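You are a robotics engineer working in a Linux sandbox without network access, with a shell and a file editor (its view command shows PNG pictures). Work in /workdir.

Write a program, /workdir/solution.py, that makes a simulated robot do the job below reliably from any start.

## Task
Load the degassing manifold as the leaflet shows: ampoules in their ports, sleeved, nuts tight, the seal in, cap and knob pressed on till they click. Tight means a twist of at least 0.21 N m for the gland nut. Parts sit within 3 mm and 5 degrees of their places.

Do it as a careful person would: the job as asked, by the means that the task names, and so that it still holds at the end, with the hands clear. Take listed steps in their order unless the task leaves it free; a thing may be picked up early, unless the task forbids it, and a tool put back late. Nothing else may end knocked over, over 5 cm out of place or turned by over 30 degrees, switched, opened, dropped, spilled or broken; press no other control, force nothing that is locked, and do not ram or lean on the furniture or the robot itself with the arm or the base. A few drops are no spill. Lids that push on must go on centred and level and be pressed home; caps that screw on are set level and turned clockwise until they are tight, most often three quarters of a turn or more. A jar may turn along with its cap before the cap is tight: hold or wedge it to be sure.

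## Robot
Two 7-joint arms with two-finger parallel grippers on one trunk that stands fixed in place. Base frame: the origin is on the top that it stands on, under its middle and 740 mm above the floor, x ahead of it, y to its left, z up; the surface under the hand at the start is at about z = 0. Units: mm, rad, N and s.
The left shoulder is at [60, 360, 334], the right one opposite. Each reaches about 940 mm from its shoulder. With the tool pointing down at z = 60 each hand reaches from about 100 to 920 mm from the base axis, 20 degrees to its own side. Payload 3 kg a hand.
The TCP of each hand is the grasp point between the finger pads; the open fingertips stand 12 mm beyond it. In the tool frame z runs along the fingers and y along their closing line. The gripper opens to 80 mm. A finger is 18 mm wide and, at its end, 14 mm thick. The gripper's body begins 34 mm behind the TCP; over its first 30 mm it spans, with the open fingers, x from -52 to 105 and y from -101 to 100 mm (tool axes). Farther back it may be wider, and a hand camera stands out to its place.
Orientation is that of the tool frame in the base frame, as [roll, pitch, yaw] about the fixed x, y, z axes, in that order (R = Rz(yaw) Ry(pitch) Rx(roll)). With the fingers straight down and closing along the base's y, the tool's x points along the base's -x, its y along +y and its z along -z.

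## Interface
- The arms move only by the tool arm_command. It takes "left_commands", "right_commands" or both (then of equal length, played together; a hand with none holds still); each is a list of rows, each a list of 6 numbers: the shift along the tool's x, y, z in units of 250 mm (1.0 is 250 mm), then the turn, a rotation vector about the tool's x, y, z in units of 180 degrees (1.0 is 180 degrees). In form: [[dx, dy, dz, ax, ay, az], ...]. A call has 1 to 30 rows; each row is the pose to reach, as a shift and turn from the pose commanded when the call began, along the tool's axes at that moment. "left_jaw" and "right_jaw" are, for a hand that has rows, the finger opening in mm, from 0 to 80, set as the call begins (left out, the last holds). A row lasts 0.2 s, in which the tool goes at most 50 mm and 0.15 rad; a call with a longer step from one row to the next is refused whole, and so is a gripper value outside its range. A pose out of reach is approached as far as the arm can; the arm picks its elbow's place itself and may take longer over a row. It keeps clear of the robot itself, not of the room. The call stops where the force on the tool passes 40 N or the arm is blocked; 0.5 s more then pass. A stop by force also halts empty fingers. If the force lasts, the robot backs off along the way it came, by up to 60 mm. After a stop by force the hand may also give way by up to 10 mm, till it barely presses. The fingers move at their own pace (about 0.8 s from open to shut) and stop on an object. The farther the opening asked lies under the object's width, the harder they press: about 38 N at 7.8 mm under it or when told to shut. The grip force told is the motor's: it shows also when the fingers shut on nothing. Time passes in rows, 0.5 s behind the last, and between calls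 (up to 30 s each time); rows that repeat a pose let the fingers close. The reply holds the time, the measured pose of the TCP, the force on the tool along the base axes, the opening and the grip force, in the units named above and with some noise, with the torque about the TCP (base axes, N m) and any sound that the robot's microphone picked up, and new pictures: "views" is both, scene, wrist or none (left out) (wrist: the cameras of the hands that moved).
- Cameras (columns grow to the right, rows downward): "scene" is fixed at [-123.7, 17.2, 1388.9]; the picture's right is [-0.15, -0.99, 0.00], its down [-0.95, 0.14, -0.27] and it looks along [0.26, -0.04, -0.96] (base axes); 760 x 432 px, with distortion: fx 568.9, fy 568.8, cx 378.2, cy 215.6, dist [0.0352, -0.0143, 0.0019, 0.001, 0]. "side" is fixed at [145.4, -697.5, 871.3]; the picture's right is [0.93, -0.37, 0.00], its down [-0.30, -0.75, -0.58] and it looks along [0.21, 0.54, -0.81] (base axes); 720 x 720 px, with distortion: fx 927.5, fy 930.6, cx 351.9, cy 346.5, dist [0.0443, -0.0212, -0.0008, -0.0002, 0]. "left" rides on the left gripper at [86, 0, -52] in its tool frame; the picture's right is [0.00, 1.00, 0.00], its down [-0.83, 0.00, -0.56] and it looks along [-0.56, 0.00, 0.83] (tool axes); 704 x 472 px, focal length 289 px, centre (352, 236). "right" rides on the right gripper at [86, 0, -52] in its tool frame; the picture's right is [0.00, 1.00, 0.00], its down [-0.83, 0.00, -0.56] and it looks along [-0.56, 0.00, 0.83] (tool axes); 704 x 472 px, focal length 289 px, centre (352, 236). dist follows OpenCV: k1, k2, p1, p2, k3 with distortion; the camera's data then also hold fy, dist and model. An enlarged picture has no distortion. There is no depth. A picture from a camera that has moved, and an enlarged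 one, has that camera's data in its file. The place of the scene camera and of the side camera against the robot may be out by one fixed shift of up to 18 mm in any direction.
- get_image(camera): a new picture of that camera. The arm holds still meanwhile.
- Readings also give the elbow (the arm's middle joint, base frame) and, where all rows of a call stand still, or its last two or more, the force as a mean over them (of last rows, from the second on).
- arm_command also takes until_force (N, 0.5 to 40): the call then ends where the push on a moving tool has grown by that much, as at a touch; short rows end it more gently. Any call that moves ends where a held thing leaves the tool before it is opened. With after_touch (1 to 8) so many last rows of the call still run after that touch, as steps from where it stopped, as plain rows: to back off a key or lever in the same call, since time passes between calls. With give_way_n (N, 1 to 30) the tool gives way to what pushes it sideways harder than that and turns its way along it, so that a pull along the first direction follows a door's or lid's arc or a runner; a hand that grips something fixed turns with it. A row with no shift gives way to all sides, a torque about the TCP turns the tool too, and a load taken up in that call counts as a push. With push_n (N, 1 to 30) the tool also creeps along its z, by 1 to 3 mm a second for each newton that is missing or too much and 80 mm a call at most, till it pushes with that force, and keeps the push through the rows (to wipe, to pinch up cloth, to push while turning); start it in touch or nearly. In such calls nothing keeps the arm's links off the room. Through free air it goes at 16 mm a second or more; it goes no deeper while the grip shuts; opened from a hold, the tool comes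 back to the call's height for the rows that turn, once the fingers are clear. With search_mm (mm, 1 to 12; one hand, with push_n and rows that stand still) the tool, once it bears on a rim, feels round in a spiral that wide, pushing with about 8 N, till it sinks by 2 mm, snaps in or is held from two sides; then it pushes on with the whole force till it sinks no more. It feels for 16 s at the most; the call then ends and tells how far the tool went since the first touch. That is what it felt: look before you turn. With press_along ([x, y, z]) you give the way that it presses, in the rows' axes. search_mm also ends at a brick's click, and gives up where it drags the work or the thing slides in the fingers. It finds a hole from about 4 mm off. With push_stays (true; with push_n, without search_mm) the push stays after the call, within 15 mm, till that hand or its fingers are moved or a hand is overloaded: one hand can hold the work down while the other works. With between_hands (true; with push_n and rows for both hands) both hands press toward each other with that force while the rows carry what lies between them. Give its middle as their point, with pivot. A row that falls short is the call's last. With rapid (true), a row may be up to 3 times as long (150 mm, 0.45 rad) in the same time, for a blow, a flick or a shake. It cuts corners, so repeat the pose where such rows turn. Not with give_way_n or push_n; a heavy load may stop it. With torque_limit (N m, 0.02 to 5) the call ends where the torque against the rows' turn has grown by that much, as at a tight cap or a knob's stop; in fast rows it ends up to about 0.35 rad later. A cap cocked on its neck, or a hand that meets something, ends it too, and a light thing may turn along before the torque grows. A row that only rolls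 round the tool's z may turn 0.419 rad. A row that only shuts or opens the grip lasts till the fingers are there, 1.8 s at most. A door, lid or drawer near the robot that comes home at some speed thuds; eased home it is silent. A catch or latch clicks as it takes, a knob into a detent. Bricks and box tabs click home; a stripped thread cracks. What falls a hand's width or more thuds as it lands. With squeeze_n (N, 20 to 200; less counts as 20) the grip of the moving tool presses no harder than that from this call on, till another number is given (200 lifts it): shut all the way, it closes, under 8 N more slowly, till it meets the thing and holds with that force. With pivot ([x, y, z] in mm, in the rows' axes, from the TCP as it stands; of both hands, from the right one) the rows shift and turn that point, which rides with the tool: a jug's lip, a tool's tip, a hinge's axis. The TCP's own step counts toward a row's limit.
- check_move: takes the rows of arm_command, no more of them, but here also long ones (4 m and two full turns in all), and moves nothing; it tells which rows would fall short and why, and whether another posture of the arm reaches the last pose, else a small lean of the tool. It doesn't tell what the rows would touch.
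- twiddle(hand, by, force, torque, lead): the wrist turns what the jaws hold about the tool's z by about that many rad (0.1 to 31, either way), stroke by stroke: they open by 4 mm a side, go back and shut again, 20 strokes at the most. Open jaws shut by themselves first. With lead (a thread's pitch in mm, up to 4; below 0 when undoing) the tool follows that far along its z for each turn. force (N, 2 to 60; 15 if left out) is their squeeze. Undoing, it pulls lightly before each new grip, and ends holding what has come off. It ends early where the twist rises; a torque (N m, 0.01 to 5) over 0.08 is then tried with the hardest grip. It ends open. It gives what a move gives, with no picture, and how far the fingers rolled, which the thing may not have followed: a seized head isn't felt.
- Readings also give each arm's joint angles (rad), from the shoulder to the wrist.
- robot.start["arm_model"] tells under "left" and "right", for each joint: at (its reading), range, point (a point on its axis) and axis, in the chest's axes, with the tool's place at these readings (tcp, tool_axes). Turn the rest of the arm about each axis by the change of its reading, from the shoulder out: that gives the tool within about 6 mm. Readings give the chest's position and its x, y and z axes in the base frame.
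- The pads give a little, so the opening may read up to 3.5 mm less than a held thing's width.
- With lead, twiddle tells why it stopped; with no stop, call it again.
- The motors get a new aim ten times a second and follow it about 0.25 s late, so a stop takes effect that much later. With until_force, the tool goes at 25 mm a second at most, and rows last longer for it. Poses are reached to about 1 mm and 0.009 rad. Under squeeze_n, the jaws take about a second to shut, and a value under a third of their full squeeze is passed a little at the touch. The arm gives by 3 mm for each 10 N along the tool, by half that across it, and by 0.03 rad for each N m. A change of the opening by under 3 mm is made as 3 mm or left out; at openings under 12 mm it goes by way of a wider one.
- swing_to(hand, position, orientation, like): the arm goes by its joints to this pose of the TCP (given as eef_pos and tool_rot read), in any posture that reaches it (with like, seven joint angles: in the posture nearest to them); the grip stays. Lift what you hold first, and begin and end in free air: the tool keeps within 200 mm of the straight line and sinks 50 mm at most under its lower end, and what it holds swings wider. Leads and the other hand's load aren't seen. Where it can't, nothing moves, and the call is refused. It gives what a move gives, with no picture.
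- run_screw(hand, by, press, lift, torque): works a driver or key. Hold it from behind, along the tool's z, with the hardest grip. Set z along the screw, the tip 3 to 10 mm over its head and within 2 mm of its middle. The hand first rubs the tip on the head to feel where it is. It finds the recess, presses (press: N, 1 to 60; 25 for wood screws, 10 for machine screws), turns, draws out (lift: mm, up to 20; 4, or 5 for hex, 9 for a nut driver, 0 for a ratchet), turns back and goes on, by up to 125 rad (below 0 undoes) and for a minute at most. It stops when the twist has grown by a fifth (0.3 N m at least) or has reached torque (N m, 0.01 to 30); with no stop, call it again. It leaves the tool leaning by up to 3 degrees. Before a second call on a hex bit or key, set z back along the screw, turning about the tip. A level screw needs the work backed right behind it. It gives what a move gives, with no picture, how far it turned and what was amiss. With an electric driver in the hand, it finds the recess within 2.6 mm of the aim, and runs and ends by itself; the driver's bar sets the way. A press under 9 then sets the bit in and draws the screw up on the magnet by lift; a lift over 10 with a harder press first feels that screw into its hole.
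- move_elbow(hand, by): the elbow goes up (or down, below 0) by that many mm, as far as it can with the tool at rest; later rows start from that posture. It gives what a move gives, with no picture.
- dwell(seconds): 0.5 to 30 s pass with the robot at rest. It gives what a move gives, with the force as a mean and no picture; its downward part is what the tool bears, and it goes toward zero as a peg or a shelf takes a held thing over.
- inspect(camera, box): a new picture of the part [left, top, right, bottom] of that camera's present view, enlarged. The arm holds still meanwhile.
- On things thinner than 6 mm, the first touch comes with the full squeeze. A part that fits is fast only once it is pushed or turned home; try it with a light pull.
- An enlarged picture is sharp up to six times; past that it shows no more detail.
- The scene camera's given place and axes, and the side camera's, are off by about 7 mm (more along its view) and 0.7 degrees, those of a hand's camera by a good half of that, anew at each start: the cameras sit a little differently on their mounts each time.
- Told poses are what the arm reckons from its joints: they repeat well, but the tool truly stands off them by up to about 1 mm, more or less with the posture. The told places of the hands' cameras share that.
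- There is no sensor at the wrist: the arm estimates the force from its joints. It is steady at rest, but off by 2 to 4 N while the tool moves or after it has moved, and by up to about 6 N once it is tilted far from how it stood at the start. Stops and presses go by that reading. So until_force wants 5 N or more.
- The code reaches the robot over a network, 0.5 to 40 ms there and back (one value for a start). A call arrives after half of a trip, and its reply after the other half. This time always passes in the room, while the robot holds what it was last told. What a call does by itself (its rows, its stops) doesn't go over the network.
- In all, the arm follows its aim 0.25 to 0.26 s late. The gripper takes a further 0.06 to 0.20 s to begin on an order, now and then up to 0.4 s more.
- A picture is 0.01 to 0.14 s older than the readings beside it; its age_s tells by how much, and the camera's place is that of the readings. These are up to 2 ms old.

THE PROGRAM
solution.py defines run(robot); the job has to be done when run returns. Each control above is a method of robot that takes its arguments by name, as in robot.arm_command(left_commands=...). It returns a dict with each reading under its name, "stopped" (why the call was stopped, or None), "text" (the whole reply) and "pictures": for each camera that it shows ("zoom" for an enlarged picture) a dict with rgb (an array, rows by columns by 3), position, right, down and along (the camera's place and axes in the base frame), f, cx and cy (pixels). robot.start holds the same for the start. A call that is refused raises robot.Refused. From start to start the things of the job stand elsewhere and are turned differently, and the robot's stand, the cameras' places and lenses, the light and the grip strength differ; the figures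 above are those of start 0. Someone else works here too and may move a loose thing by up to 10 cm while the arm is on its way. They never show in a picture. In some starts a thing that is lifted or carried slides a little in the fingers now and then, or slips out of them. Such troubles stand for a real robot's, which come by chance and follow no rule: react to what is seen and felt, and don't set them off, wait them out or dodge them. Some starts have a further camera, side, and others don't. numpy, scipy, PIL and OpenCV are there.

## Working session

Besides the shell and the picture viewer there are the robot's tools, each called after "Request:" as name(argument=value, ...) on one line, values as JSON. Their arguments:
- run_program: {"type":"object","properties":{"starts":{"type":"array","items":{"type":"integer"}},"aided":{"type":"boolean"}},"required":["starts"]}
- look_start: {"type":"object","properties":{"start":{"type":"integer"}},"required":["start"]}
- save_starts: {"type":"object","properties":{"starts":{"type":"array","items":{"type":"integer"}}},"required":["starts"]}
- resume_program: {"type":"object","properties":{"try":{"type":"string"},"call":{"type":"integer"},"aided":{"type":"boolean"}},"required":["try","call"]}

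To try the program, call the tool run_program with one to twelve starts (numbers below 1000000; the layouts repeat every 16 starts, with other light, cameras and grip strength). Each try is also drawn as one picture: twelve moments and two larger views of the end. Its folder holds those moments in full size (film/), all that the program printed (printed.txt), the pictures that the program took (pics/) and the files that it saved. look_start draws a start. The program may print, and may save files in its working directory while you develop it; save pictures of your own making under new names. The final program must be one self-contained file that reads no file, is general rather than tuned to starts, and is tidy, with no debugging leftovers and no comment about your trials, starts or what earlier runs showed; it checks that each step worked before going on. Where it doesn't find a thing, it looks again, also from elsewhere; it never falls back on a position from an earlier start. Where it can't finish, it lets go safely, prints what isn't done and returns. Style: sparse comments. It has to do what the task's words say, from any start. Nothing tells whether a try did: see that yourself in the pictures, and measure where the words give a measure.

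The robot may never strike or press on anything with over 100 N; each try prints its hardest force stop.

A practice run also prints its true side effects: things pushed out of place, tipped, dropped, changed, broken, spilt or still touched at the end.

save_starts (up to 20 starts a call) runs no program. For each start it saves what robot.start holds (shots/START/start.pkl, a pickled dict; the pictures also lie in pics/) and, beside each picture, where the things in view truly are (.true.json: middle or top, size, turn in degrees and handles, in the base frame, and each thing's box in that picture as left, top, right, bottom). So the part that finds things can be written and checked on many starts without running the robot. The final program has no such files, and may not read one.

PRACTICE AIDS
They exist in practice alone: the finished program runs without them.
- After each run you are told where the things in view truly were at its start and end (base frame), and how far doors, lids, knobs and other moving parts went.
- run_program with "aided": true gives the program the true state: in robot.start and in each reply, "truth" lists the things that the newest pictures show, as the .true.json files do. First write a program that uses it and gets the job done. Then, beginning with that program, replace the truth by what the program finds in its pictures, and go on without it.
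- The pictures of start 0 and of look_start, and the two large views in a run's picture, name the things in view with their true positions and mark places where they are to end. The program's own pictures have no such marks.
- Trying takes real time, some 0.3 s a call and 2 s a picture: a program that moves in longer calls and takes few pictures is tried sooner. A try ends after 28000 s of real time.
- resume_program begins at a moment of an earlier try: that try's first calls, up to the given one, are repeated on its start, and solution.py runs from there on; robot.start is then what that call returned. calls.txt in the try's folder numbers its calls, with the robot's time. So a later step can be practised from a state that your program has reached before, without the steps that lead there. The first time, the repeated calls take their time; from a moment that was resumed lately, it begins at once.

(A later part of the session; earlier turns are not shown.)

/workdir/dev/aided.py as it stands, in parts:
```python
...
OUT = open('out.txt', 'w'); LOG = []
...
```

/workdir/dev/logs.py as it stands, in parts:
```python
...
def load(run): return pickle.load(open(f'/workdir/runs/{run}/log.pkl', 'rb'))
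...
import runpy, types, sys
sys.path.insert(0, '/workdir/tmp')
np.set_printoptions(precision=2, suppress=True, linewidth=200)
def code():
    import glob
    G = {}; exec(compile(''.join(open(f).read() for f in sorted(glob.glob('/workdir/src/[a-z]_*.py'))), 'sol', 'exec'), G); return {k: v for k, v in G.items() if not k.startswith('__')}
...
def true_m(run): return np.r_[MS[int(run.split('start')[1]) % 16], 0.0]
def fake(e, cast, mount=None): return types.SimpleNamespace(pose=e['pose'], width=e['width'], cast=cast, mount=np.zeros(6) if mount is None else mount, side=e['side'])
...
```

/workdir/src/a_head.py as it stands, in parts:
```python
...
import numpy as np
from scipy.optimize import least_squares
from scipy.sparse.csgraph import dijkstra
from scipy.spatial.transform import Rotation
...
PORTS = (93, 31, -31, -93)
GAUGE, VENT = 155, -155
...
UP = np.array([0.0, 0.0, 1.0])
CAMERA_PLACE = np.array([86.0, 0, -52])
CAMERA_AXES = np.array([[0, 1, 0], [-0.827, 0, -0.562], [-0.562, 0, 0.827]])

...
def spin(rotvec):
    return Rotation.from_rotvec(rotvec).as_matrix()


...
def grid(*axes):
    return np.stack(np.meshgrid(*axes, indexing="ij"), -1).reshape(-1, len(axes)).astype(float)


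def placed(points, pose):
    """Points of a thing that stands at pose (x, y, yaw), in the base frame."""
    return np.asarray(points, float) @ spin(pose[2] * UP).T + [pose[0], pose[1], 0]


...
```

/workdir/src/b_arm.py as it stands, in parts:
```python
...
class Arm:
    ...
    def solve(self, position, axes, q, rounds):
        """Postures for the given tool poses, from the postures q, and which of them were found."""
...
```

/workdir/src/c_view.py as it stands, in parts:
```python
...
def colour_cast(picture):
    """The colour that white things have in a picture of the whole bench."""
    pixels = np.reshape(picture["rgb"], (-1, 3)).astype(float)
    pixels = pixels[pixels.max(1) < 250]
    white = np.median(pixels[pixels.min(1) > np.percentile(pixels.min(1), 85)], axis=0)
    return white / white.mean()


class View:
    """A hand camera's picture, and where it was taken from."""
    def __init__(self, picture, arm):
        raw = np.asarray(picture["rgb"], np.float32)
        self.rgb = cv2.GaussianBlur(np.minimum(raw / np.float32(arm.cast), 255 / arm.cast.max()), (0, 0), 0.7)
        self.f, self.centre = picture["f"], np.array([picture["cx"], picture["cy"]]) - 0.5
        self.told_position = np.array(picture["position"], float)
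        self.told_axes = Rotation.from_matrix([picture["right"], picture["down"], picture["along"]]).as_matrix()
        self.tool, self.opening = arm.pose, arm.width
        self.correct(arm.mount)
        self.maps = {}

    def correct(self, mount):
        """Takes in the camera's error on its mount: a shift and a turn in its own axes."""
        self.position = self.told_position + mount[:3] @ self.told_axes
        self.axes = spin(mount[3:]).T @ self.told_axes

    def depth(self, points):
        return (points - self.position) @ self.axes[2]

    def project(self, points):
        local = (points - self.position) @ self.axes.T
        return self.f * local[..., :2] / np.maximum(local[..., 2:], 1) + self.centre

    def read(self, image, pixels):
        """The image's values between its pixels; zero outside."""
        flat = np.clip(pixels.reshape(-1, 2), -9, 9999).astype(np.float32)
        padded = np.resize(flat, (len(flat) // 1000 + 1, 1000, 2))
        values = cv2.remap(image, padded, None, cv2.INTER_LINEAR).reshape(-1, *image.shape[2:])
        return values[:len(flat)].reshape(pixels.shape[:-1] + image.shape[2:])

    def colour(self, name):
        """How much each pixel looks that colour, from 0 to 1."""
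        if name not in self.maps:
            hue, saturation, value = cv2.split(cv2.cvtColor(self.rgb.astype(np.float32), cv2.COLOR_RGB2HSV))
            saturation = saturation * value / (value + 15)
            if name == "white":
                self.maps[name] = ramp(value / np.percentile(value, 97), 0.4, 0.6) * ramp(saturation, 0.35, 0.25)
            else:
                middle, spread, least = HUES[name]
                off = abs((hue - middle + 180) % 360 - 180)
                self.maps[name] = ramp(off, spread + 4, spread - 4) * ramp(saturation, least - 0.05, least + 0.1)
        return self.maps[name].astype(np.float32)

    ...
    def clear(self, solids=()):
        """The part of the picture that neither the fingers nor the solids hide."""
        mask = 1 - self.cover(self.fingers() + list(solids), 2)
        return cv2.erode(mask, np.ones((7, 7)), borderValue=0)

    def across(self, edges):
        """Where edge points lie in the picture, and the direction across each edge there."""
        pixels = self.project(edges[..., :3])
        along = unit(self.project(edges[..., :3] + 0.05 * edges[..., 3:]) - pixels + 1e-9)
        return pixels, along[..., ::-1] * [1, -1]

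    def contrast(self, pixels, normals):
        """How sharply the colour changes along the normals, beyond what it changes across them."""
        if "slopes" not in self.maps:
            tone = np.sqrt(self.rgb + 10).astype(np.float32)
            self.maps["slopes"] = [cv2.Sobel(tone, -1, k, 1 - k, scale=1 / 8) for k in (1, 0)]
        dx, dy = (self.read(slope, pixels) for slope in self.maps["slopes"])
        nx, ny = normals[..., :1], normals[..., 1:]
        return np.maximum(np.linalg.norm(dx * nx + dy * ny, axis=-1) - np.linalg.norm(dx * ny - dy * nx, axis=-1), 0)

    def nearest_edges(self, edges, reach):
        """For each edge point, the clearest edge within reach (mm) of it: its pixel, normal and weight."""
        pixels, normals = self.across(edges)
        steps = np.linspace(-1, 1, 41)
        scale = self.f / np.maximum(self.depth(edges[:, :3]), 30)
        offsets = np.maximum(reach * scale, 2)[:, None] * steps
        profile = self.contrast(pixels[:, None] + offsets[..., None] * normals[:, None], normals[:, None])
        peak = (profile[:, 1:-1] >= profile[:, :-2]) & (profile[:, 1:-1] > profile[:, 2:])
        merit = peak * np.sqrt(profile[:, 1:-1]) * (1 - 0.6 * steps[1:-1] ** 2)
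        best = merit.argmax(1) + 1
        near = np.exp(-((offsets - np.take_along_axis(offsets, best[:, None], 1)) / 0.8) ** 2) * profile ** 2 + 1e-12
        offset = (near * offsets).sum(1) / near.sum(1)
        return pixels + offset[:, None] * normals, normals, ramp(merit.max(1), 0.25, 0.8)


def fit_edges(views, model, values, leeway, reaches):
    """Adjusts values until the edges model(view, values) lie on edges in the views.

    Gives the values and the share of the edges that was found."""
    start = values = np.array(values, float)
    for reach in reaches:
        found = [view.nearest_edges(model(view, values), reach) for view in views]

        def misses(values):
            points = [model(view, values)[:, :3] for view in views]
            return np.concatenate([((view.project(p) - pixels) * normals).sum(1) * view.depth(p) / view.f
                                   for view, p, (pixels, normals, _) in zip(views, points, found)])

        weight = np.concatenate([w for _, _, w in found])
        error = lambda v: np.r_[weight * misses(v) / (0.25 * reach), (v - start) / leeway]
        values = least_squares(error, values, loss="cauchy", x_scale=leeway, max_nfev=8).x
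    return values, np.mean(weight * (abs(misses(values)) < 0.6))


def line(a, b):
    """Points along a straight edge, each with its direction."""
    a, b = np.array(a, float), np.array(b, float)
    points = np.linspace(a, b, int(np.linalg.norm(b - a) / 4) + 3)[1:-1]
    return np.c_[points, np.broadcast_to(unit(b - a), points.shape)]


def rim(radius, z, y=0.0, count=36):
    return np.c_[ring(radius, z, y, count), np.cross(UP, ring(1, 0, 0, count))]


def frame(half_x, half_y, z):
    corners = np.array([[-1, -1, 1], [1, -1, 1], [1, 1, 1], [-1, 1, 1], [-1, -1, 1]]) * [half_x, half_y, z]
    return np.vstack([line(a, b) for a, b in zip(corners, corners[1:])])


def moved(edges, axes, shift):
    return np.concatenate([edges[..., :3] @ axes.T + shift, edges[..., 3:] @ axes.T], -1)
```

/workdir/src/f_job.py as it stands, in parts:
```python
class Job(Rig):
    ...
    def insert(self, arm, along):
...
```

```bash
cd /workdir && cat > tmp/ed.py <<'EOF'
def sub(path, a, b):
    path='/workdir/'+path; s=open(path).read(); assert s.count(a)==1,(path,a,s.count(a)); open(path,'w').write(s.replace(a,b))
def between(path, a, b, new):
    path='/workdir/'+path; s=open(path).read(); assert s.count(a)==1,(path,a,s.count(a)); i=s.index(a); j=s.index(b,i+1) if b else len(s); open(path,'w').write(s[:i]+new+s[j:])
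EOF
python3 - <<'EOF'
import sys; sys.path.insert(0,'/workdir/tmp'); from ed import *
sub('src/a_head.py','[86.0, 0, -52]','[86.4, 0, -51.5]'); sub('src/a_head.py','[[0, 1, 0], [-0.827, 0, -0.562], [-0.562, 0, 0.827]]','[[0, 1, 0], [-0.8274, 0, -0.5616], [-0.5616, 0, 0.8274]]')
between('src/c_view.py','        self.told_position = ','        self.tool, self.opening','')
between('src/c_view.py','        self.position = self.told','    def depth','''        tcp, axes = self.tool
        self.position = tcp + axes @ (CAMERA_PLACE + mount[:3])
        self.axes = spin(mount[3:]) @ CAMERA_AXES @ axes.T

''')
sub('src/c_view.py',"a shift and a turn in its own axes.","a shift and a turn.")
between('src/c_view.py','    def contrast(','    def nearest_edges','''    def contrast(self, pixels, normals, colour=None):
        """How sharply the picture changes along the normals, beyond what it changes across them.

        With a colour, only edges count that lead out of that colour."""
        if ("slopes", colour) not in self.maps:
            tone = cv2.GaussianBlur(4 * self.colour(colour), (0, 0), 1) if colour else np.sqrt(self.rgb + 10)
            self.maps["slopes", colour] = [np.atleast_3d(cv2.Sobel(tone, -1, k, 1 - k, scale=1 / 8)) for k in (1, 0)]
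        dx, dy = (self.read(slope, pixels) for slope in self.maps["slopes", colour])
        nx, ny = normals[..., :1], normals[..., 1:]
        along = -(dx * nx + dy * ny)[..., 0] if colour else np.linalg.norm(dx * nx + dy * ny, axis=-1)
        return np.maximum(along - np.linalg.norm(dx * ny - dy * nx, axis=-1), 0)

''')
sub('src/c_view.py','return pixels, along[..., ::-1] * [1, -1]','return pixels, along[..., ::-1] * [-1, 1]')
sub('src/c_view.py','def nearest_edges(self, edges, reach):','def nearest_edges(self, edges, reach, colour):')
sub('src/c_view.py','normals[:, None], normals[:, None])','normals[:, None], normals[:, None], colour)')
sub('src/c_view.py','''np.minimum(raw / np.float32(arm.cast), 255 / arm.cast.max()), (0, 0), 0.7)''','''np.float32(np.minimum(raw / arm.cast, 255 / arm.cast.max())), (0, 0), 0.7)''')
sub('src/c_view.py','self.rgb.astype(np.float32), cv2.COLOR','self.rgb, cv2.COLOR')
sub('src/c_view.py','return self.maps[name].astype(np.float32)','return np.float32(self.maps[name])')
between('src/c_view.py','def fit_edges(','def line(','''def fit_edges(views, model, values, prior, leeway, reaches, colour=None):
    """Adjusts values, which lie within about leeway of prior, until the edges model(view, values) are on edges in the views.

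    Gives the values and the share of the edges that was found."""
    values = np.array(values, float)
    for reach in reaches:
        found = [view.nearest_edges(model(view, values), reach, colour) for view in views]
        seen = np.concatenate([weight for _, _, weight in found])

        def misses(values):
            points = ((view, model(view, values)[:, :3]) for view in views)
            return np.concatenate([((view.project(p) - pixels) * normals).sum(1) * view.depth(p) / view.f
                                   for (view, p), (pixels, normals, _) in zip(points, found)])

        slopes = np.transpose([misses(values + 0.01 * step) - misses(values) for step in np.diag(leeway)]) / 0.01
        miss, change, noise = misses(values), np.zeros(len(values)), 0.3 * reach
        for _ in range(6):
            weight = seen / (noise ** 2 + (miss + slopes @ change) ** 2) / 10
            change = -np.linalg.solve(slopes.T * weight @ slopes + np.eye(len(values)),
                                      slopes.T @ (weight * miss) + (values - prior) / leeway)
        values = values + change * leeway
    return values, np.mean(seen * (abs(misses(values)) < 0.6))


''')
sub('src/a_head.py','from scipy.optimize import least_squares\n','')
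EOF
cat > tmp/v1.py <<'EOF'
import sys; sys.path.insert(0,'/workdir/dev'); from logs import *; globals().update(code())
import time
ims=[]; OUT={}; rng=np.random.default_rng(0)
for r in RUNS:
    L=load(r)
    for side in ('left','right'):
        cast=colour_cast(next(e for e in L if e['side']==side)['pic'])
        V=[View(e['pic'],fake(e,cast)) for e in L if e['side']==side and e['by']=='calibrate']
        M=true_m(r); prior=vals=np.r_[np.zeros(6),M+rng.normal(0,1,3)*[5,5,0.01]]
        base=np.vstack([frame(50,200,10),frame(20,180,38)]); rims=np.vstack([rim(10.25,54,y,24) for y in PORTS]+[rim(15,58,GAUGE),rim(12,52,VENT)])
        t=time.time()
        for E,reaches,col in ((frame(50,200,7),(25,15,8,5),'blue'),(base,(4,3,2),None),(np.vstack([base,rims]),(1.5,1,1),None)):
            keep={}
            for v in V:
                v.correct(vals[:6]); e=moved(E,spin(vals[8]*UP),np.r_[vals[6:8],0])
                block=placed(grid([-20,20],[-180,180],[10,38]),vals[6:])
                keep[v]=E[np.where(E[:,2]<20,v.read(v.clear([block]),v.project(e[:,:3])),v.read(v.clear(),v.project(e[:,:3])))>0.9]
            def model(v,x):
                v.correct(x[:6]); return moved(keep[v],spin(x[8]*UP),np.r_[x[6:8],0])
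            vals,share=fit_edges(V,model,vals,prior,np.array([4,4,4,.006,.006,.006,10,10,.05]),reaches,col)
        print(r,side,vals[:3],vals[3:6]*1e3,vals[6:8]-M[:2],round(vals[8]*1e3,1),round(share,2),round(time.time()-t,1))
        OUT[r,side]=cast,vals
pickle.dump(OUT,open('/tmp/cal.pkl','wb'))
EOF
python3 tmp/v1.py
```

```text
015_start0 left [-6.19  0.25  3.4 ] [ 0.82 -1.32 -0.79] [ 0.13 -0.01] 0.2 0.86 0.1
015_start0 right [ 0.01  8.08 -1.4 ] [-9.51 -0.86  1.42] [-0.15  0.11] -6.7 0.82 0.1
015_start3 left [ 2.42  0.08 -0.51] [-3.16  8.76  6.15] [0.12 1.07] 0.3 0.83 0.1
015_start3 right [-3.73 -2.1   5.77] [-6.25  0.37 -0.43] [ 1.18 -0.66] 9.9 0.83 0.1
015_start8 left [ 3.92 -1.87 -8.47] [-5.82  2.58  1.36] [-0.33 -0.37] 2.9 0.83 0.1
015_start8 right [-3.7  -0.07  0.88] [-1.01 -0.27 -0.31] [ 0.29 -0.62] 1.9 0.83 0.1
015_start12 left [-0.48  2.27 -0.85] [-0.49  1.41  1.43] [ 0.9  -0.98] 1.5 0.84 0.1
015_start12 right [-1.63 -1.81  1.5 ] [-10.67   0.54   0.09] [ 0.86 -0.75] -4.0 0.84 0.1
019_start17 left [-1.87  2.25 -2.64] [-2.13  0.34  0.61] [0.32 0.74] -6.7 0.83 0.1
019_start17 right [ 3.19  0.82 -9.25] [2.75 2.44 1.96] [-0.42 -0.74] -9.5 0.82 0.1
019_start18 left [ 0.36 -1.55  0.02] [-7.75  2.33  1.37] [-0.19  0.27] -4.0 0.83 0.1
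019_start18 right [-1.85 -1.85 -2.01] [3.78 0.93 0.33] [-0.04 -0.19] -2.2 0.85 0.1
019_start20 left [ 0.18  0.17 -3.09] [-4.72 -2.76 -1.94] [ 0.29 -0.09] 3.2 0.83 0.1
019_start20 right [ 0.81  2.59 -2.22] [ 3.09 -5.11 -2.52] [ 0.42 -0.67] 6.3 0.83 0.1
019_start21 left [-0.54  1.93  0.45] [-1.54  1.91  1.48] [-0.13  0.07] 5.2 0.8 0.1
019_start21 right [ 0.21 -0.92 -1.29] [-1.55  4.4   3.08] [0.62 0.78] 1.7 0.84 0.1
019_start22 left [-6.35  0.62  2.69] [-2.53  2.01  1.37] [0.03 0.02] 5.8 0.85 0.1
019_start22 right [2.54 2.14 0.21] [-11.09  -0.33   0.29] [-0.01 -0.36] -2.6 0.8 0.1
019_start23 left [-2.35 -1.78  2.98] [-1.66  3.3   2.05] [-0.95 -0.25] -4.7 0.83 0.1
019_start23 right [ 0.04 -6.26 -1.17] [-0.71 -2.31 -3.11] [ 0.39 -0.12] 3.8 0.81 0.1
019_start25 left [-5.57  0.65  4.24] [-4.97  3.35  3.27] [1.08 0.46] -7.9 0.85 0.1
019_start25 right [ 4.68 -1.54 -5.08] [-0.74 -3.14 -2.29] [ 0.35 -0.23] -3.0 0.83 0.1
019_start26 left [ 1.66 -0.01 -8.44] [-0.45 -3.46 -2.56] [0.21 0.25] -1.8 0.84 0.1
019_start26 right [-0.72  0.98 -6.37] [-4.65 -4.82 -2.92] [ 0.57 -0.02] -2.0 0.82 0.1
019_start28 left [ 2.75 -0.88 -2.74] [-1.99  1.08  0.73] [ 0.27 -0.25] 7.7 0.81 0.1
019_start28 right [-1.14 -2.02  0.86] [-2.97 -3.09 -2.18] [ 0.95 -0.65] -4.1 0.81 0.1
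019_start29 left [ 3.37 -2.62 -5.04] [-1.89  2.07  1.  ] [0.52 0.18] 0.1 0.84 0.1
019_start29 right [ 0.73  1.87 -1.28] [3.03 0.21 0.16] [ 0.87 -0.15] 0.7 0.83 0.1
019_start30 left [ 1.67 -2.02 -1.55] [-10.5    1.01   0.18] [-0.22  0.09] 2.5 0.83 0.1
019_start30 right [0.85 0.49 2.95] [-5.76  3.99  3.28] [-0.3   0.23] 0.3 0.82 0.1
019_start31 left [ 2.09 -0.43 -4.97] [-0.55  5.12  3.16] [-0.24  0.43] 1.3 0.82 0.1
019_start31 right [-0.46 -1.85  1.64] [-8.09  2.5   1.3 ] [-0.08 -0.09] -2.7 0.85 0.1
```

```bash
cd /workdir && ls && wc -l src/*.py dev/*.py && cat src/a_head.py src/b_arm.py
```

```text
__pycache__
dev
pics
runs
shots
solution.py
src
start0
tmp
   75 src/a_head.py
  260 src/b_arm.py
  163 src/c_view.py
   34 src/d_bench.py
  151 src/e_rig.py
  299 src/f_job.py
   73 dev/aided.py
   59 dev/base0.py
   42 dev/kin0.py
   25 dev/logs.py
   50 dev/mock.py
   14 dev/mont.py
   33 dev/probe1.py
   10 dev/showlog.py
   44 dev/vis0.py
 1332 total
"""Loads the degassing manifold as its leaflet shows, guided by the two hand cameras."""
from collections import namedtuple
from dataclasses import dataclass
from itertools import permutations

import cv2
import numpy as np
from scipy.sparse.csgraph import dijkstra
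from scipy.spatial.transform import Rotation

# Sizes in mm. grip: TCP over the part's foot; entry and seat: its foot as it meets its place and when home.
Kind = namedtuple("Kind", "radius height grip squeeze entry seat push")
KINDS = {
    "ampoule": Kind(6, 64, 45, 20, 54, 38, 7),
    "sleeve": Kind(10, 12, 16.5, 20, 102, 54, 7),
    "nut": Kind(15, 23, 22, 30, 102, 51.5, 7),
    "seal": Kind(14, 12, 16.5, 25, 58, 54, 12),
    "cap": Kind(18, 20, 19, 60, 66, 49, 22),
    "knob": Kind(15, 18, 18, 60, 66, 54, 24),
}
# Places along the manifold, from its middle.
PORTS = (93, 31, -31, -93)
GAUGE, VENT = 155, -155
LEAFLET_COLOURS = ("green", "red", "yellow", "blue")
UP = np.array([0.0, 0.0, 1.0])
CAMERA_PLACE = np.array([86.4, 0, -51.5])
CAMERA_AXES = np.array([[0, 1, 0], [-0.8274, 0, -0.5616], [-0.5616, 0, 0.8274]])


class Mishap(Exception):
    """A step did not work and may be tried again."""


@dataclass(eq=False)
class Part:
    kind: str
    foot: np.ndarray
    colour: str = None


def unit(v):
    return v / np.linalg.norm(v, axis=-1, keepdims=True)


def level(v):
    return unit(v * [1, 1, 0])


def wrap(angle):
    return (angle + np.pi) % (2 * np.pi) - np.pi


def spin(rotvec):
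    return Rotation.from_rotvec(rotvec).as_matrix()


def tool_axes(yaw, lean=0.0):
    """Fingers down; at yaw 0 the camera is on the robot's side, and a positive lean raises it."""
    return spin(np.multiply.outer(yaw, UP)) @ np.diag([-1.0, 1, -1]) @ spin([0, lean, 0])


def grid(*axes):
    return np.stack(np.meshgrid(*axes, indexing="ij"), -1).reshape(-1, len(axes)).astype(float)


def placed(points, pose):
    """Points of a thing that stands at pose (x, y, yaw), in the base frame."""
    return np.asarray(points, float) @ spin(pose[2] * UP).T + [pose[0], pose[1], 0]


def ring(radius, z, y=0.0, count=36):
    angle = np.arange(count) * 2 * np.pi / count
    return np.c_[radius * np.cos(angle), y + radius * np.sin(angle), np.full(count, z)]


# Upright solid: a rectangle widened by radius; slope leans its front face back.
Prism = namedtuple("Prism", "x y top radius half_x half_y yaw slope", defaults=(0, 0, 0, 0))
# How an arm stands at the start of a straight move.
Plan = namedtuple("Plan", "cost arm q position axes")


def gap(prisms, points, radii=0.0):
    """Least distance of each set of points (or balls) from the prisms, counted up to 40 mm."""
    radii = np.broadcast_to(radii, points.shape[:-1])
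    least = np.full(points.shape[:-1], 40.0)
    for b in prisms:
        dx, dy, z = points[..., 0] - b.x, points[..., 1] - b.y, points[..., 2]
        reach = radii + b.radius + np.hypot(b.half_x, b.half_y) + 40
        near = (z - radii < b.top + 40) & (abs(dx) < reach) & (abs(dy) < reach)
        dx, dy, z = dx[near], dy[near], z[near]
        u, v = dx * np.cos(b.yaw) + dy * np.sin(b.yaw), dy * np.cos(b.yaw) - dx * np.sin(b.yaw)
        u = np.maximum(u - b.half_x, (b.slope * z - u - b.half_x) / np.hypot(1, b.slope))
        v = abs(v) - b.half_y
        side = np.hypot(np.maximum(u, 0), np.maximum(v, 0)) + np.minimum(np.maximum(u, v), 0) - b.radius
        distance = np.hypot(np.maximum(side, 0), np.maximum(z - b.top, 0))
        inside = np.minimum(np.maximum(side, z - b.top), 0)
        least[near] = np.minimum(least[near], distance + inside - radii[near])
    return least.min(-1)


def hand_points(opening):
    """Points on the gripper's outside, in the tool frame."""
    half = opening / 2
    return np.vstack([
        grid([-20, -7, 7, 20], np.linspace(-102, 102, 18), [-34]),
        grid([-26, 26], np.linspace(-102, 102, 9), [-62, -105]),
        grid([-52, -30], [-16, 0, 16], [-42, -76]),
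        grid([-11, 0, 11], [-13, 0, 13], [-11, 11]) @ spin([0, -0.6, 0]).T + [93, 0, -65],
        [[45, 0, -82], [65, 0, -74]],
        grid([-9, 0, 9], [-half - 14, -half, half, half + 14], [12, 2, -8]),
        grid([-11, 11], [-half - 26, half + 26], [-24]),
    ])


def balls(a, b, radius, count):
    return np.c_[np.linspace(a, b, count), np.full(count, radius)]


class Arm:
    """One arm's kinematics and shape, and what it was last told."""

    def __init__(self, start, side):
        model, chest = start["arm_model"][side], np.array(start["chest position"])
        self.side, self.sign = side, 1 if side == "left" else -1
        self.zero = np.array(model["at"])
        self.low, self.high = np.array(model["range"]).T
        self.points, self.axes = model["point"] + chest, unit(np.array(model["axis"]))
        self.tcp = model["tcp"] + chest
        self.tool = Rotation.from_matrix(np.transpose(model["tool_axes"])).as_matrix()
        self.shoulder, _, upper, elbow, wrist, _, flange = self.points
        s, a, z = self.shoulder, self.axes, self.tool[:, 2]
        fore, plate = a[4] * np.sign(a[4] @ (wrist - elbow)), -self.sign * a[5]
        hand = np.vstack([balls([0, -70, -70], [0, 70, -70], 42, 5), [[93, 0, -65, 20], [0, 0, -10, 30]]])
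        hand[:, :3] = hand[:, :3] @ self.tool.T + self.tcp
        links = [
            (0, balls(s - 72 * a[1], s + 72 * a[1], 60, 5)),
            (2, balls(s, upper - 60 * unit(upper - s), 60, 6)),
            (3, balls(elbow - 56 * a[3], elbow + 56 * a[3], 58, 3)),
            (4, balls(wrist - 310 * fore, wrist - 170 * fore, 58, 4)),
            (4, balls(wrist - 150 * fore + 45 * plate, wrist + 78 * plate, 52, 4)),
            (5, balls(wrist, flange - 107 * z, 50, 3)),
            (5, balls(flange - 145 * z, flange - 30 * z, 46, 4)),
            (6, hand),
        ]
        self.link = np.concatenate([[k] * len(b) for k, b in links])
        self.centres, self.radii = np.hsplit(np.vstack([b for _, b in links]), [3])
        self.radii = self.radii[:, 0]
        self.read(start)
        self.aim = self.pose
        self.mount, self.cast = np.zeros(6), np.ones(3)
        self.held = None
        position, axes = np.array([[370.0, 330 * self.sign, 550]]), tool_axes(np.zeros(1))
        q = self.solve(position, axes, self.seeds(position, axes, False)[1][:1], 30)[0]
        self.parking = Plan(0, self, q[0], position[0], axes[0])

    def read(self, reply):
        value = lambda name: np.array(reply[f"{self.side}_{name}"], float)
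        self.q, self.width = value("joint angles"), float(value("gripper_width"))
        self.pose = value("eef_pos"), Rotation.from_euler("xyz", value("tool_rot")).as_matrix()
        self.force = value("ft_force")

    def frames(self, q):
        turn, shift, turns, shifts = np.eye(3), np.zeros(3), [], []
        for axis, point, angle in zip(self.axes, self.points, (q - self.zero).T):
            k, angle = np.cross(np.eye(3), axis), angle[:, None, None]
            joint = np.eye(3) + np.sin(angle) * k + (1 - np.cos(angle)) * (k @ k)
            shift = shift + (turn @ (point - joint @ point)[..., None])[..., 0]
            turn = turn @ joint
            turns.append(turn)
            shifts.append(shift)
        return np.stack(turns, 1), np.stack(shifts, 1)

    def forward(self, q):
        turns, shifts = self.frames(q)
        return turns[:, 6] @ self.tcp + shifts[:, 6], turns[:, 6] @ self.tool

    def shape(self, q):
        turns, shifts = self.frames(q)
        return (turns[:, self.link] @ self.centres[..., None])[..., 0] + shifts[:, self.link]

    def solve(self, position, axes, q, rounds):
        """Postures for the given tool poses, from the postures q, and which of them were found."""
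        middle = (self.low + self.high) / 2
        for _ in range(rounds):
            turns, shifts = self.frames(q)
            tcp = turns[:, 6] @ self.tcp + shifts[:, 6]
            twist = Rotation.from_matrix(axes @ (turns[:, 6] @ self.tool).transpose(0, 2, 1)).as_rotvec()
            error = np.c_[(position - tcp) / 300, twist]
            about = (turns @ self.axes[..., None])[..., 0]
            pivots = (turns @ self.points[..., None])[..., 0] + shifts
            jacobian = np.concatenate([np.cross(about, tcp[:, None] - pivots) / 300, about], 2)
            normal = jacobian.transpose(0, 2, 1) @ jacobian + 3e-4 * np.eye(6)
            step = (jacobian @ np.linalg.solve(normal, error[..., None]))[..., 0]
            q = middle + wrap(q + step / np.maximum(1, abs(step).max(1, keepdims=True) / 0.4) - middle)
            q[:, 3] = np.maximum(q[:, 3], 0.52)
        return q, abs(error).max(1) < 2e-3

    def seeds(self, position, axes, unusual):
        """Starting postures for each tool pose: the plain one, or many with the elbow and wrist turned."""
        if unusual:
            q = np.random.default_rng(0).uniform([-1.7, -0.3, 0, 1.5, -3, -0.5, 0], [1.7, 1.3, 1, 2.9, 3, 2, 0], (40, 7))
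            q[:, 2] = -q[:, 0] * (0.5 + q[:, 2] / 2)
        else:
            q = np.array([[-0.7 * turn, 0.3, turn, 2, 0, 0.8, 0] for turn in (0, -0.5, 0.5)])
        index = np.repeat(np.arange(len(axes)), len(q))
        q = np.tile(q, (len(axes), 1))
        out = position[index] - self.shoulder
        q[:, 0] += self.axes[0, 2] * np.arctan2(out[:, 1], out[:, 0])
        rest = self.forward(q)[1].transpose(0, 2, 1) @ axes[index]
        roll = np.arctan2(rest[:, 1, 0] - rest[:, 0, 1], rest[:, 0, 0] + rest[:, 1, 1])
        q[:, 6] = roll * np.sign(self.axes[6] @ self.tool[:, 2])
        return index, q

    def freedom(self, q):
        return np.minimum(q - self.low, self.high - q).min(-1)


class Planner:
    """Chooses postures and ways that keep the arms off the bench's things and each other."""

    TRAVEL_MARGIN, WORK_MARGIN = 12, 2

    def __init__(self, arms):
        self.arms = arms
        self.trunk = [Prism(0, 0, 60, 52), Prism(-15, 0, 130, 50), Prism(-40, 0, 2000, 45)]
        for arm in arms:
            x, y, _ = arm.shoulder
            self.trunk += [Prism(x, y, 125, 107), Prism(x, y, 280, 86)]

    def hand_room(self, position, axes, points, things, margin):
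        points = points @ axes.transpose(0, 2, 1) + position[:, None]
        over_bench = points[..., 2].min(1) - (margin - 1)
        return np.minimum.reduce([gap(things, points) - margin, gap(self.trunk, points) + 1, over_bench])

    def arm_room(self, arm, q, things, other_parked=False):
        def apart(a, mine, b, theirs):
            distance = np.linalg.norm(a[:, :, None] - b[:, None], axis=-1) - mine[:, None] - theirs
            return distance.min((1, 2))

        other = next(a for a in self.arms if a is not arm)
        beside = other.shape((other.parking.q if other_parked else other.q)[None])
        centres, link, radii = arm.shape(q), arm.link, arm.radii
        outer, hand, inner = (link >= 3) & (link < 6), link == 6, link < 3
        return np.minimum.reduce([
            gap(things, centres[:, outer], radii[outer]) - 12,
            gap(self.trunk, centres[:, outer], radii[outer]),
            (centres[:, outer, 2] - radii[outer]).min(1) - 15,
            apart(centres[:, link > 0], radii[link > 0], beside, other.radii) - 22,
            apart(centres[:, link > 4], radii[link > 4], centres[:, inner], radii[inner]) - 15,
            apart(centres[:, hand], radii[hand], centres[:, link == 4][:, :5], radii[link == 4][:5]) - 5,
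        ])

    def options(self, arm, path, axes, points, things, spared=(), unusual=False):
        """Plans, best first, for a straight path (positions by orientation) that starts in free air.

        Along the path the hand may come close to the things, and the spared ones don't count."""
        others = [b for b in things if b not in spared]
        room = self.hand_room(path[0], axes, points, things, self.TRAVEL_MARGIN)
        for position in path[1:]:
            room = np.minimum(room, self.hand_room(position, axes, points, others, self.WORK_MARGIN))
        path, axes, room = path[:, room > 0], axes[room > 0], room[room > 0]
        if not len(axes):
            return []
        index, q = arm.seeds(path[0], axes, unusual)
        first, cost = q, 0.15 * np.maximum(0, 10 - room[index])
        for step, position in enumerate(path):
            q, found = arm.solve(position[index], axes[index], q, 8 if step else 30)
            first = first if step else q
            keep = found & (arm.freedom(q) > 0.07)
            if not keep.any():
                return []
            index, q, first, cost = index[keep], q[keep], first[keep], cost[keep]
            slack = self.arm_room(arm, q, things, other_parked=True)
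            strain = 6 * np.maximum(0, 0.45 - arm.freedom(q)) + 3 * np.maximum(0, 0.9 - q[:, 3])
            cost = cost + (strain + 0.06 * np.maximum(0, 20 - slack)) / len(path) + np.where(slack > 0, 0, np.inf)
        cost += 0.3 * abs(first - arm.q).max(1) + 0.4 * abs(first[:, [2, 4]]).sum(1) + 0.1 * abs(first[:, 6] + 0.8)
        return [Plan(cost[i], arm, first[i], path[0, index[i]], axes[index[i]])
                for i in np.argsort(cost) if np.isfinite(cost[i])]

    def room(self, arm, q, points, things, margin):
        return np.minimum(self.hand_room(*arm.forward(q), points, things, margin), self.arm_room(arm, q, things))

    def stops(self, arm, goal):
        """Postures that a way from the present one to goal may lead through."""
        between = np.linspace(arm.q, goal, 5)
        position, axes = arm.forward(between)
        position[1:4] = np.linspace(position[0], position[4], 5)[1:4]
        inward = level(arm.shoulder - position)
        stops = [arm.solve(position + lift * UP + pull * inward, axes, between, 15)[0]
                 for lift in (0, 50, 130, 260) for pull in (-120, 0, 120)]
        hubs = grid([arm.q[0], goal[0], -0.3], [-0.5, 0], [0], [2.3], [0], [1.2], [arm.q[6], goal[6]])
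        scatter = np.repeat(between, 8, 0) + np.random.default_rng(0).normal(0, 0.35, (40, 7))
        stops = np.vstack(stops + [hubs, scatter])
        return stops[arm.freedom(stops) > 0.08]

    def way(self, arm, goal, points, things, refused):
        """The postures to swing through, ending with goal."""
        def clear(a, b):
            if any(abs(np.r_[a, b] - pair).max() < 0.1 for pair in refused):
                return False
            q = np.linspace(a, b, int(abs(b - a).max() / 0.03) + 3)
            tcp = arm.forward(q)[0]
            if np.linalg.norm(tcp - np.linspace(tcp[0], tcp[-1], len(q)), axis=1).max() > 170:
                return False
            if tcp[:, 2].min() < min(tcp[0, 2], tcp[-1, 2]) - 40:
                return False
            room = self.room(arm, q, points, things, self.TRAVEL_MARGIN)
            tight_ends = [min(room[i], 0) - 1 + 30 * abs(q - q[i]).max(1) for i in (0, -1)]
            return (room >= np.minimum(0, np.minimum(*tight_ends))).all()

        if clear(arm.q, goal):
            return [goal]
        stops = self.stops(arm, goal)
        nodes = np.vstack([arm.q, goal, stops[self.room(arm, stops, points, things, self.TRAVEL_MARGIN) > 5]])
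        change = abs(nodes[:, None] - nodes)
        tilt = 1 + arm.forward(nodes)[1][:, 2, 2]
        time = 1 + change.max(2) + 0.3 * change.sum(2) + 4 * tilt
        checked = set()
        for _ in range(400):
            before = dijkstra(time, indices=0, return_predecessors=True)[1]
            if before[1] < 0:
                break
            route = [1]
            while route[0]:
                route.insert(0, before[route[0]])
            for leg in zip(route, route[1:]):
                if leg not in checked and not clear(*nodes[list(leg)]):
                    time[leg] = 0
                    break
                checked.add(leg)
            else:
                return list(nodes[route[1:]])
        raise Mishap("there is no clear way for the arm")
```

```bash
cd /workdir && cat src/c_view.py src/d_bench.py
```

```text
# Hue and its spread in degrees, and the least saturation.
HUES = {"blue": (215, 22, 0.3), "green": (140, 35, 0.25), "yellow": (47, 14, 0.3), "brass": (46, 18, 0.2),
        "orange": (19, 13, 0.35), "red": (355, 16, 0.35), "brown": (5, 24, 0.16)}


def ramp(value, low, high):
    return np.clip((value - low) / (high - low), 0, 1)


def colour_cast(picture):
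    """The colour that white things have in a picture of the whole bench."""
    pixels = np.reshape(picture["rgb"], (-1, 3)).astype(float)
    pixels = pixels[pixels.max(1) < 250]
    white = np.median(pixels[pixels.min(1) > np.percentile(pixels.min(1), 85)], axis=0)
    return white / white.mean()


class View:
    """A hand camera's picture, and where it was taken from."""

    def __init__(self, picture, arm):
        raw = np.asarray(picture["rgb"], np.float32)
        self.rgb = cv2.GaussianBlur(np.float32(np.minimum(raw / arm.cast, 255 / arm.cast.max())), (0, 0), 0.7)
        self.f, self.centre = picture["f"], np.array([picture["cx"], picture["cy"]]) - 0.5
        self.tool, self.opening = arm.pose, arm.width
        self.correct(arm.mount)
        self.maps = {}

    def correct(self, mount):
        """Takes in the camera's error on its mount: a shift and a turn."""
        tcp, axes = self.tool
        self.position = tcp + axes @ (CAMERA_PLACE + mount[:3])
        self.axes = spin(mount[3:]) @ CAMERA_AXES @ axes.T

    def depth(self, points):
        return (points - self.position) @ self.axes[2]

    def project(self, points):
        local = (points - self.position) @ self.axes.T
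        return self.f * local[..., :2] / np.maximum(local[..., 2:], 1) + self.centre

    def read(self, image, pixels):
        """The image's values between its pixels; zero outside."""
        flat = np.clip(pixels.reshape(-1, 2), -9, 9999).astype(np.float32)
        padded = np.resize(flat, (len(flat) // 1000 + 1, 1000, 2))
        values = cv2.remap(image, padded, None, cv2.INTER_LINEAR).reshape(-1, *image.shape[2:])
        return values[:len(flat)].reshape(pixels.shape[:-1] + image.shape[2:])

    def colour(self, name):
        """How much each pixel looks that colour, from 0 to 1."""
        if name not in self.maps:
            hue, saturation, value = cv2.split(cv2.cvtColor(self.rgb, cv2.COLOR_RGB2HSV))
            saturation = saturation * value / (value + 15)
            if name == "white":
                self.maps[name] = ramp(value / np.percentile(value, 97), 0.4, 0.6) * ramp(saturation, 0.35, 0.25)
            else:
                middle, spread, least = HUES[name]
                off = abs((hue - middle + 180) % 360 - 180)
                self.maps[name] = ramp(off, spread + 4, spread - 4) * ramp(saturation, least - 0.05, least + 0.1)
        return np.float32(self.maps[name])

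    def cover(self, solids, margin=0):
        """The part of the picture that convex solids, given by their corners, take up."""
        mask = np.zeros(self.rgb.shape[:2], np.uint8)
        for corners in solids:
            depth = self.depth(corners)
            ahead, behind = corners[depth > 20], corners[depth <= 20]
            share = (20 - self.depth(behind)) / (self.depth(ahead)[:, None] - self.depth(behind))
            cut = behind + share[..., None] * (ahead[:, None] - behind)
            if len(ahead):
                pixels = self.project(np.vstack([ahead, cut.reshape(-1, 3)]))
                cv2.fillConvexPoly(mask, cv2.convexHull(np.int32(np.round(pixels))), 1)
        return cv2.dilate(mask, np.ones((2 * margin + 1,) * 2)).astype(np.float32)

    def fingers(self):
        half, (tcp, axes) = self.opening / 2, self.tool
        tip = grid([-9.5, 9.5], [half - 1, half + 15], [13, -10])
        root = np.vstack([tip[1::2], grid([-13, 13], [half + 8, half + 34], [-36])])
        solids = [part * [1, side, 1] for part in (tip, root) for side in (-1, 1)] + [grid([-28, 28], [-104, 104], [-33, -40])]
        return [corners @ axes.T + tcp for corners in solids]

    def clear(self, solids=()):
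        """The part of the picture that neither the fingers nor the solids hide."""
        mask = 1 - self.cover(self.fingers() + list(solids), 2)
        return cv2.erode(mask, np.ones((7, 7)), borderValue=0)

    def across(self, edges):
        """Where edge points lie in the picture, and the direction across each edge there."""
        pixels = self.project(edges[..., :3])
        along = unit(self.project(edges[..., :3] + 0.05 * edges[..., 3:]) - pixels + 1e-9)
        return pixels, along[..., ::-1] * [-1, 1]

    def contrast(self, pixels, normals, colour=None):
        """How sharply the picture changes along the normals, beyond what it changes across them.

        With a colour, only edges count that lead out of that colour."""
        if ("slopes", colour) not in self.maps:
            tone = cv2.GaussianBlur(4 * self.colour(colour), (0, 0), 1) if colour else np.sqrt(self.rgb + 10)
            self.maps["slopes", colour] = [np.atleast_3d(cv2.Sobel(tone, -1, k, 1 - k, scale=1 / 8)) for k in (1, 0)]
        dx, dy = (self.read(slope, pixels) for slope in self.maps["slopes", colour])
        nx, ny = normals[..., :1], normals[..., 1:]
        along = -(dx * nx + dy * ny)[..., 0] if colour else np.linalg.norm(dx * nx + dy * ny, axis=-1)
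        return np.maximum(along - np.linalg.norm(dx * ny - dy * nx, axis=-1), 0)

    def nearest_edges(self, edges, reach, colour):
        """For each edge point, the clearest edge within reach (mm) of it: its pixel, normal and weight."""
        pixels, normals = self.across(edges)
        steps = np.linspace(-1, 1, 41)
        scale = self.f / np.maximum(self.depth(edges[:, :3]), 30)
        offsets = np.maximum(reach * scale, 2)[:, None] * steps
        profile = self.contrast(pixels[:, None] + offsets[..., None] * normals[:, None], normals[:, None], colour)
        peak = (profile[:, 1:-1] >= profile[:, :-2]) & (profile[:, 1:-1] > profile[:, 2:])
        merit = peak * np.sqrt(profile[:, 1:-1]) * (1 - 0.6 * steps[1:-1] ** 2)
        best = merit.argmax(1) + 1
        near = np.exp(-((offsets - np.take_along_axis(offsets, best[:, None], 1)) / 0.8) ** 2) * profile ** 2 + 1e-12
        offset = (near * offsets).sum(1) / near.sum(1)
        return pixels + offset[:, None] * normals, normals, ramp(merit.max(1), 0.25, 0.8)


def fit_edges(views, model, values, prior, leeway, reaches, colour=None):
    """Adjusts values, which lie within about leeway of prior, until the edges model(view, values) are on edges in the views.

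    Gives the values and the share of the edges that was found."""
    values = np.array(values, float)
    for reach in reaches:
        found = [view.nearest_edges(model(view, values), reach, colour) for view in views]
        seen = np.concatenate([weight for _, _, weight in found])

        def misses(values):
            points = ((view, model(view, values)[:, :3]) for view in views)
            return np.concatenate([((view.project(p) - pixels) * normals).sum(1) * view.depth(p) / view.f
                                   for (view, p), (pixels, normals, _) in zip(points, found)])

        slopes = np.transpose([misses(values + 0.01 * step) - misses(values) for step in np.diag(leeway)]) / 0.01
        miss, change, noise = misses(values), np.zeros(len(values)), 0.3 * reach
        for _ in range(6):
            weight = seen / (noise ** 2 + (miss + slopes @ change) ** 2) / 10
            change = -np.linalg.solve(slopes.T * weight @ slopes + np.eye(len(values)),
                                      slopes.T @ (weight * miss) + (values - prior) / leeway)
        values = values + change * leeway
    return values, np.mean(seen * (abs(misses(values)) < 0.6))


def line(a, b):
    """Points along a straight edge, each with its direction."""
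    a, b = np.array(a, float), np.array(b, float)
    points = np.linspace(a, b, int(np.linalg.norm(b - a) / 4) + 3)[1:-1]
    return np.c_[points, np.broadcast_to(unit(b - a), points.shape)]


def rim(radius, z, y=0.0, count=36):
    return np.c_[ring(radius, z, y, count), np.cross(UP, ring(1, 0, 0, count))]


def frame(half_x, half_y, z):
    corners = np.array([[-1, -1, 1], [1, -1, 1], [1, 1, 1], [-1, 1, 1], [-1, -1, 1]]) * [half_x, half_y, z]
    return np.vstack([line(a, b) for a, b in zip(corners, corners[1:])])


def moved(edges, axes, shift):
    return np.concatenate([edges[..., :3] @ axes.T + shift, edges[..., 3:] @ axes.T], -1)


class Bench:
    """What is known of the things on the bench."""

    def __init__(self):
        self.manifold = self.rack = self.leaflet = None
        self.loose, self.fitted = [], []

    def place(self, along, z=0.0):
        return placed([0, along, z], self.manifold)

    def prism(self, part):
        kind = KINDS[part.kind]
        return Prism(part.foot[0], part.foot[1], part.foot[2] + kind.height, kind.radius)

    def at(self, along):
        """The solids that stand at one place of the manifold."""
        x, y, _ = self.place(along)
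        top, radius = {GAUGE: (58, 15), VENT: (66, 12)}.get(along, (54, 11))
        return [Prism(x, y, top, radius)] + [self.prism(p) for p in self.fitted if np.hypot(*(p.foot[:2] - [x, y])) < 20]

    def things(self):
        if self.manifold is None:
            return [Prism(650, 0, 330, 0, 400, 900)]
        x, y, yaw = self.manifold
        things = [Prism(x, y, 10, 0, 50, 200, yaw), Prism(x, y, 38, 0, 20, 180, yaw),
                  Prism(*self.rack[:2], 26, 0, 16, 82, self.rack[2]), Prism(*self.rack[:2], 8, 0, 14, 102, self.rack[2]),
                  Prism(*placed([96, 0, 0], self.leaflet)[:2], 275, 0, 106, 220, self.leaflet[2], 0.5)]
        # The room beside and behind the work is not looked at, so the arms stay out of it.
        things += [Prism(x + 500, y + side * 720, 420, 0, 400, 200) for side in (-1, 1)]
        things += [Prism(0, side * (max(side * y + 720, 520) + 200), 2000, 0, 2000, 200) for side in (-1, 1)]
        things += [Prism(x + 580, y, 2000, 0, 200, 2000)]
        return things + [b for along in (*PORTS, GAUGE, VENT) for b in self.at(along)] + [self.prism(p) for p in self.loose]
```

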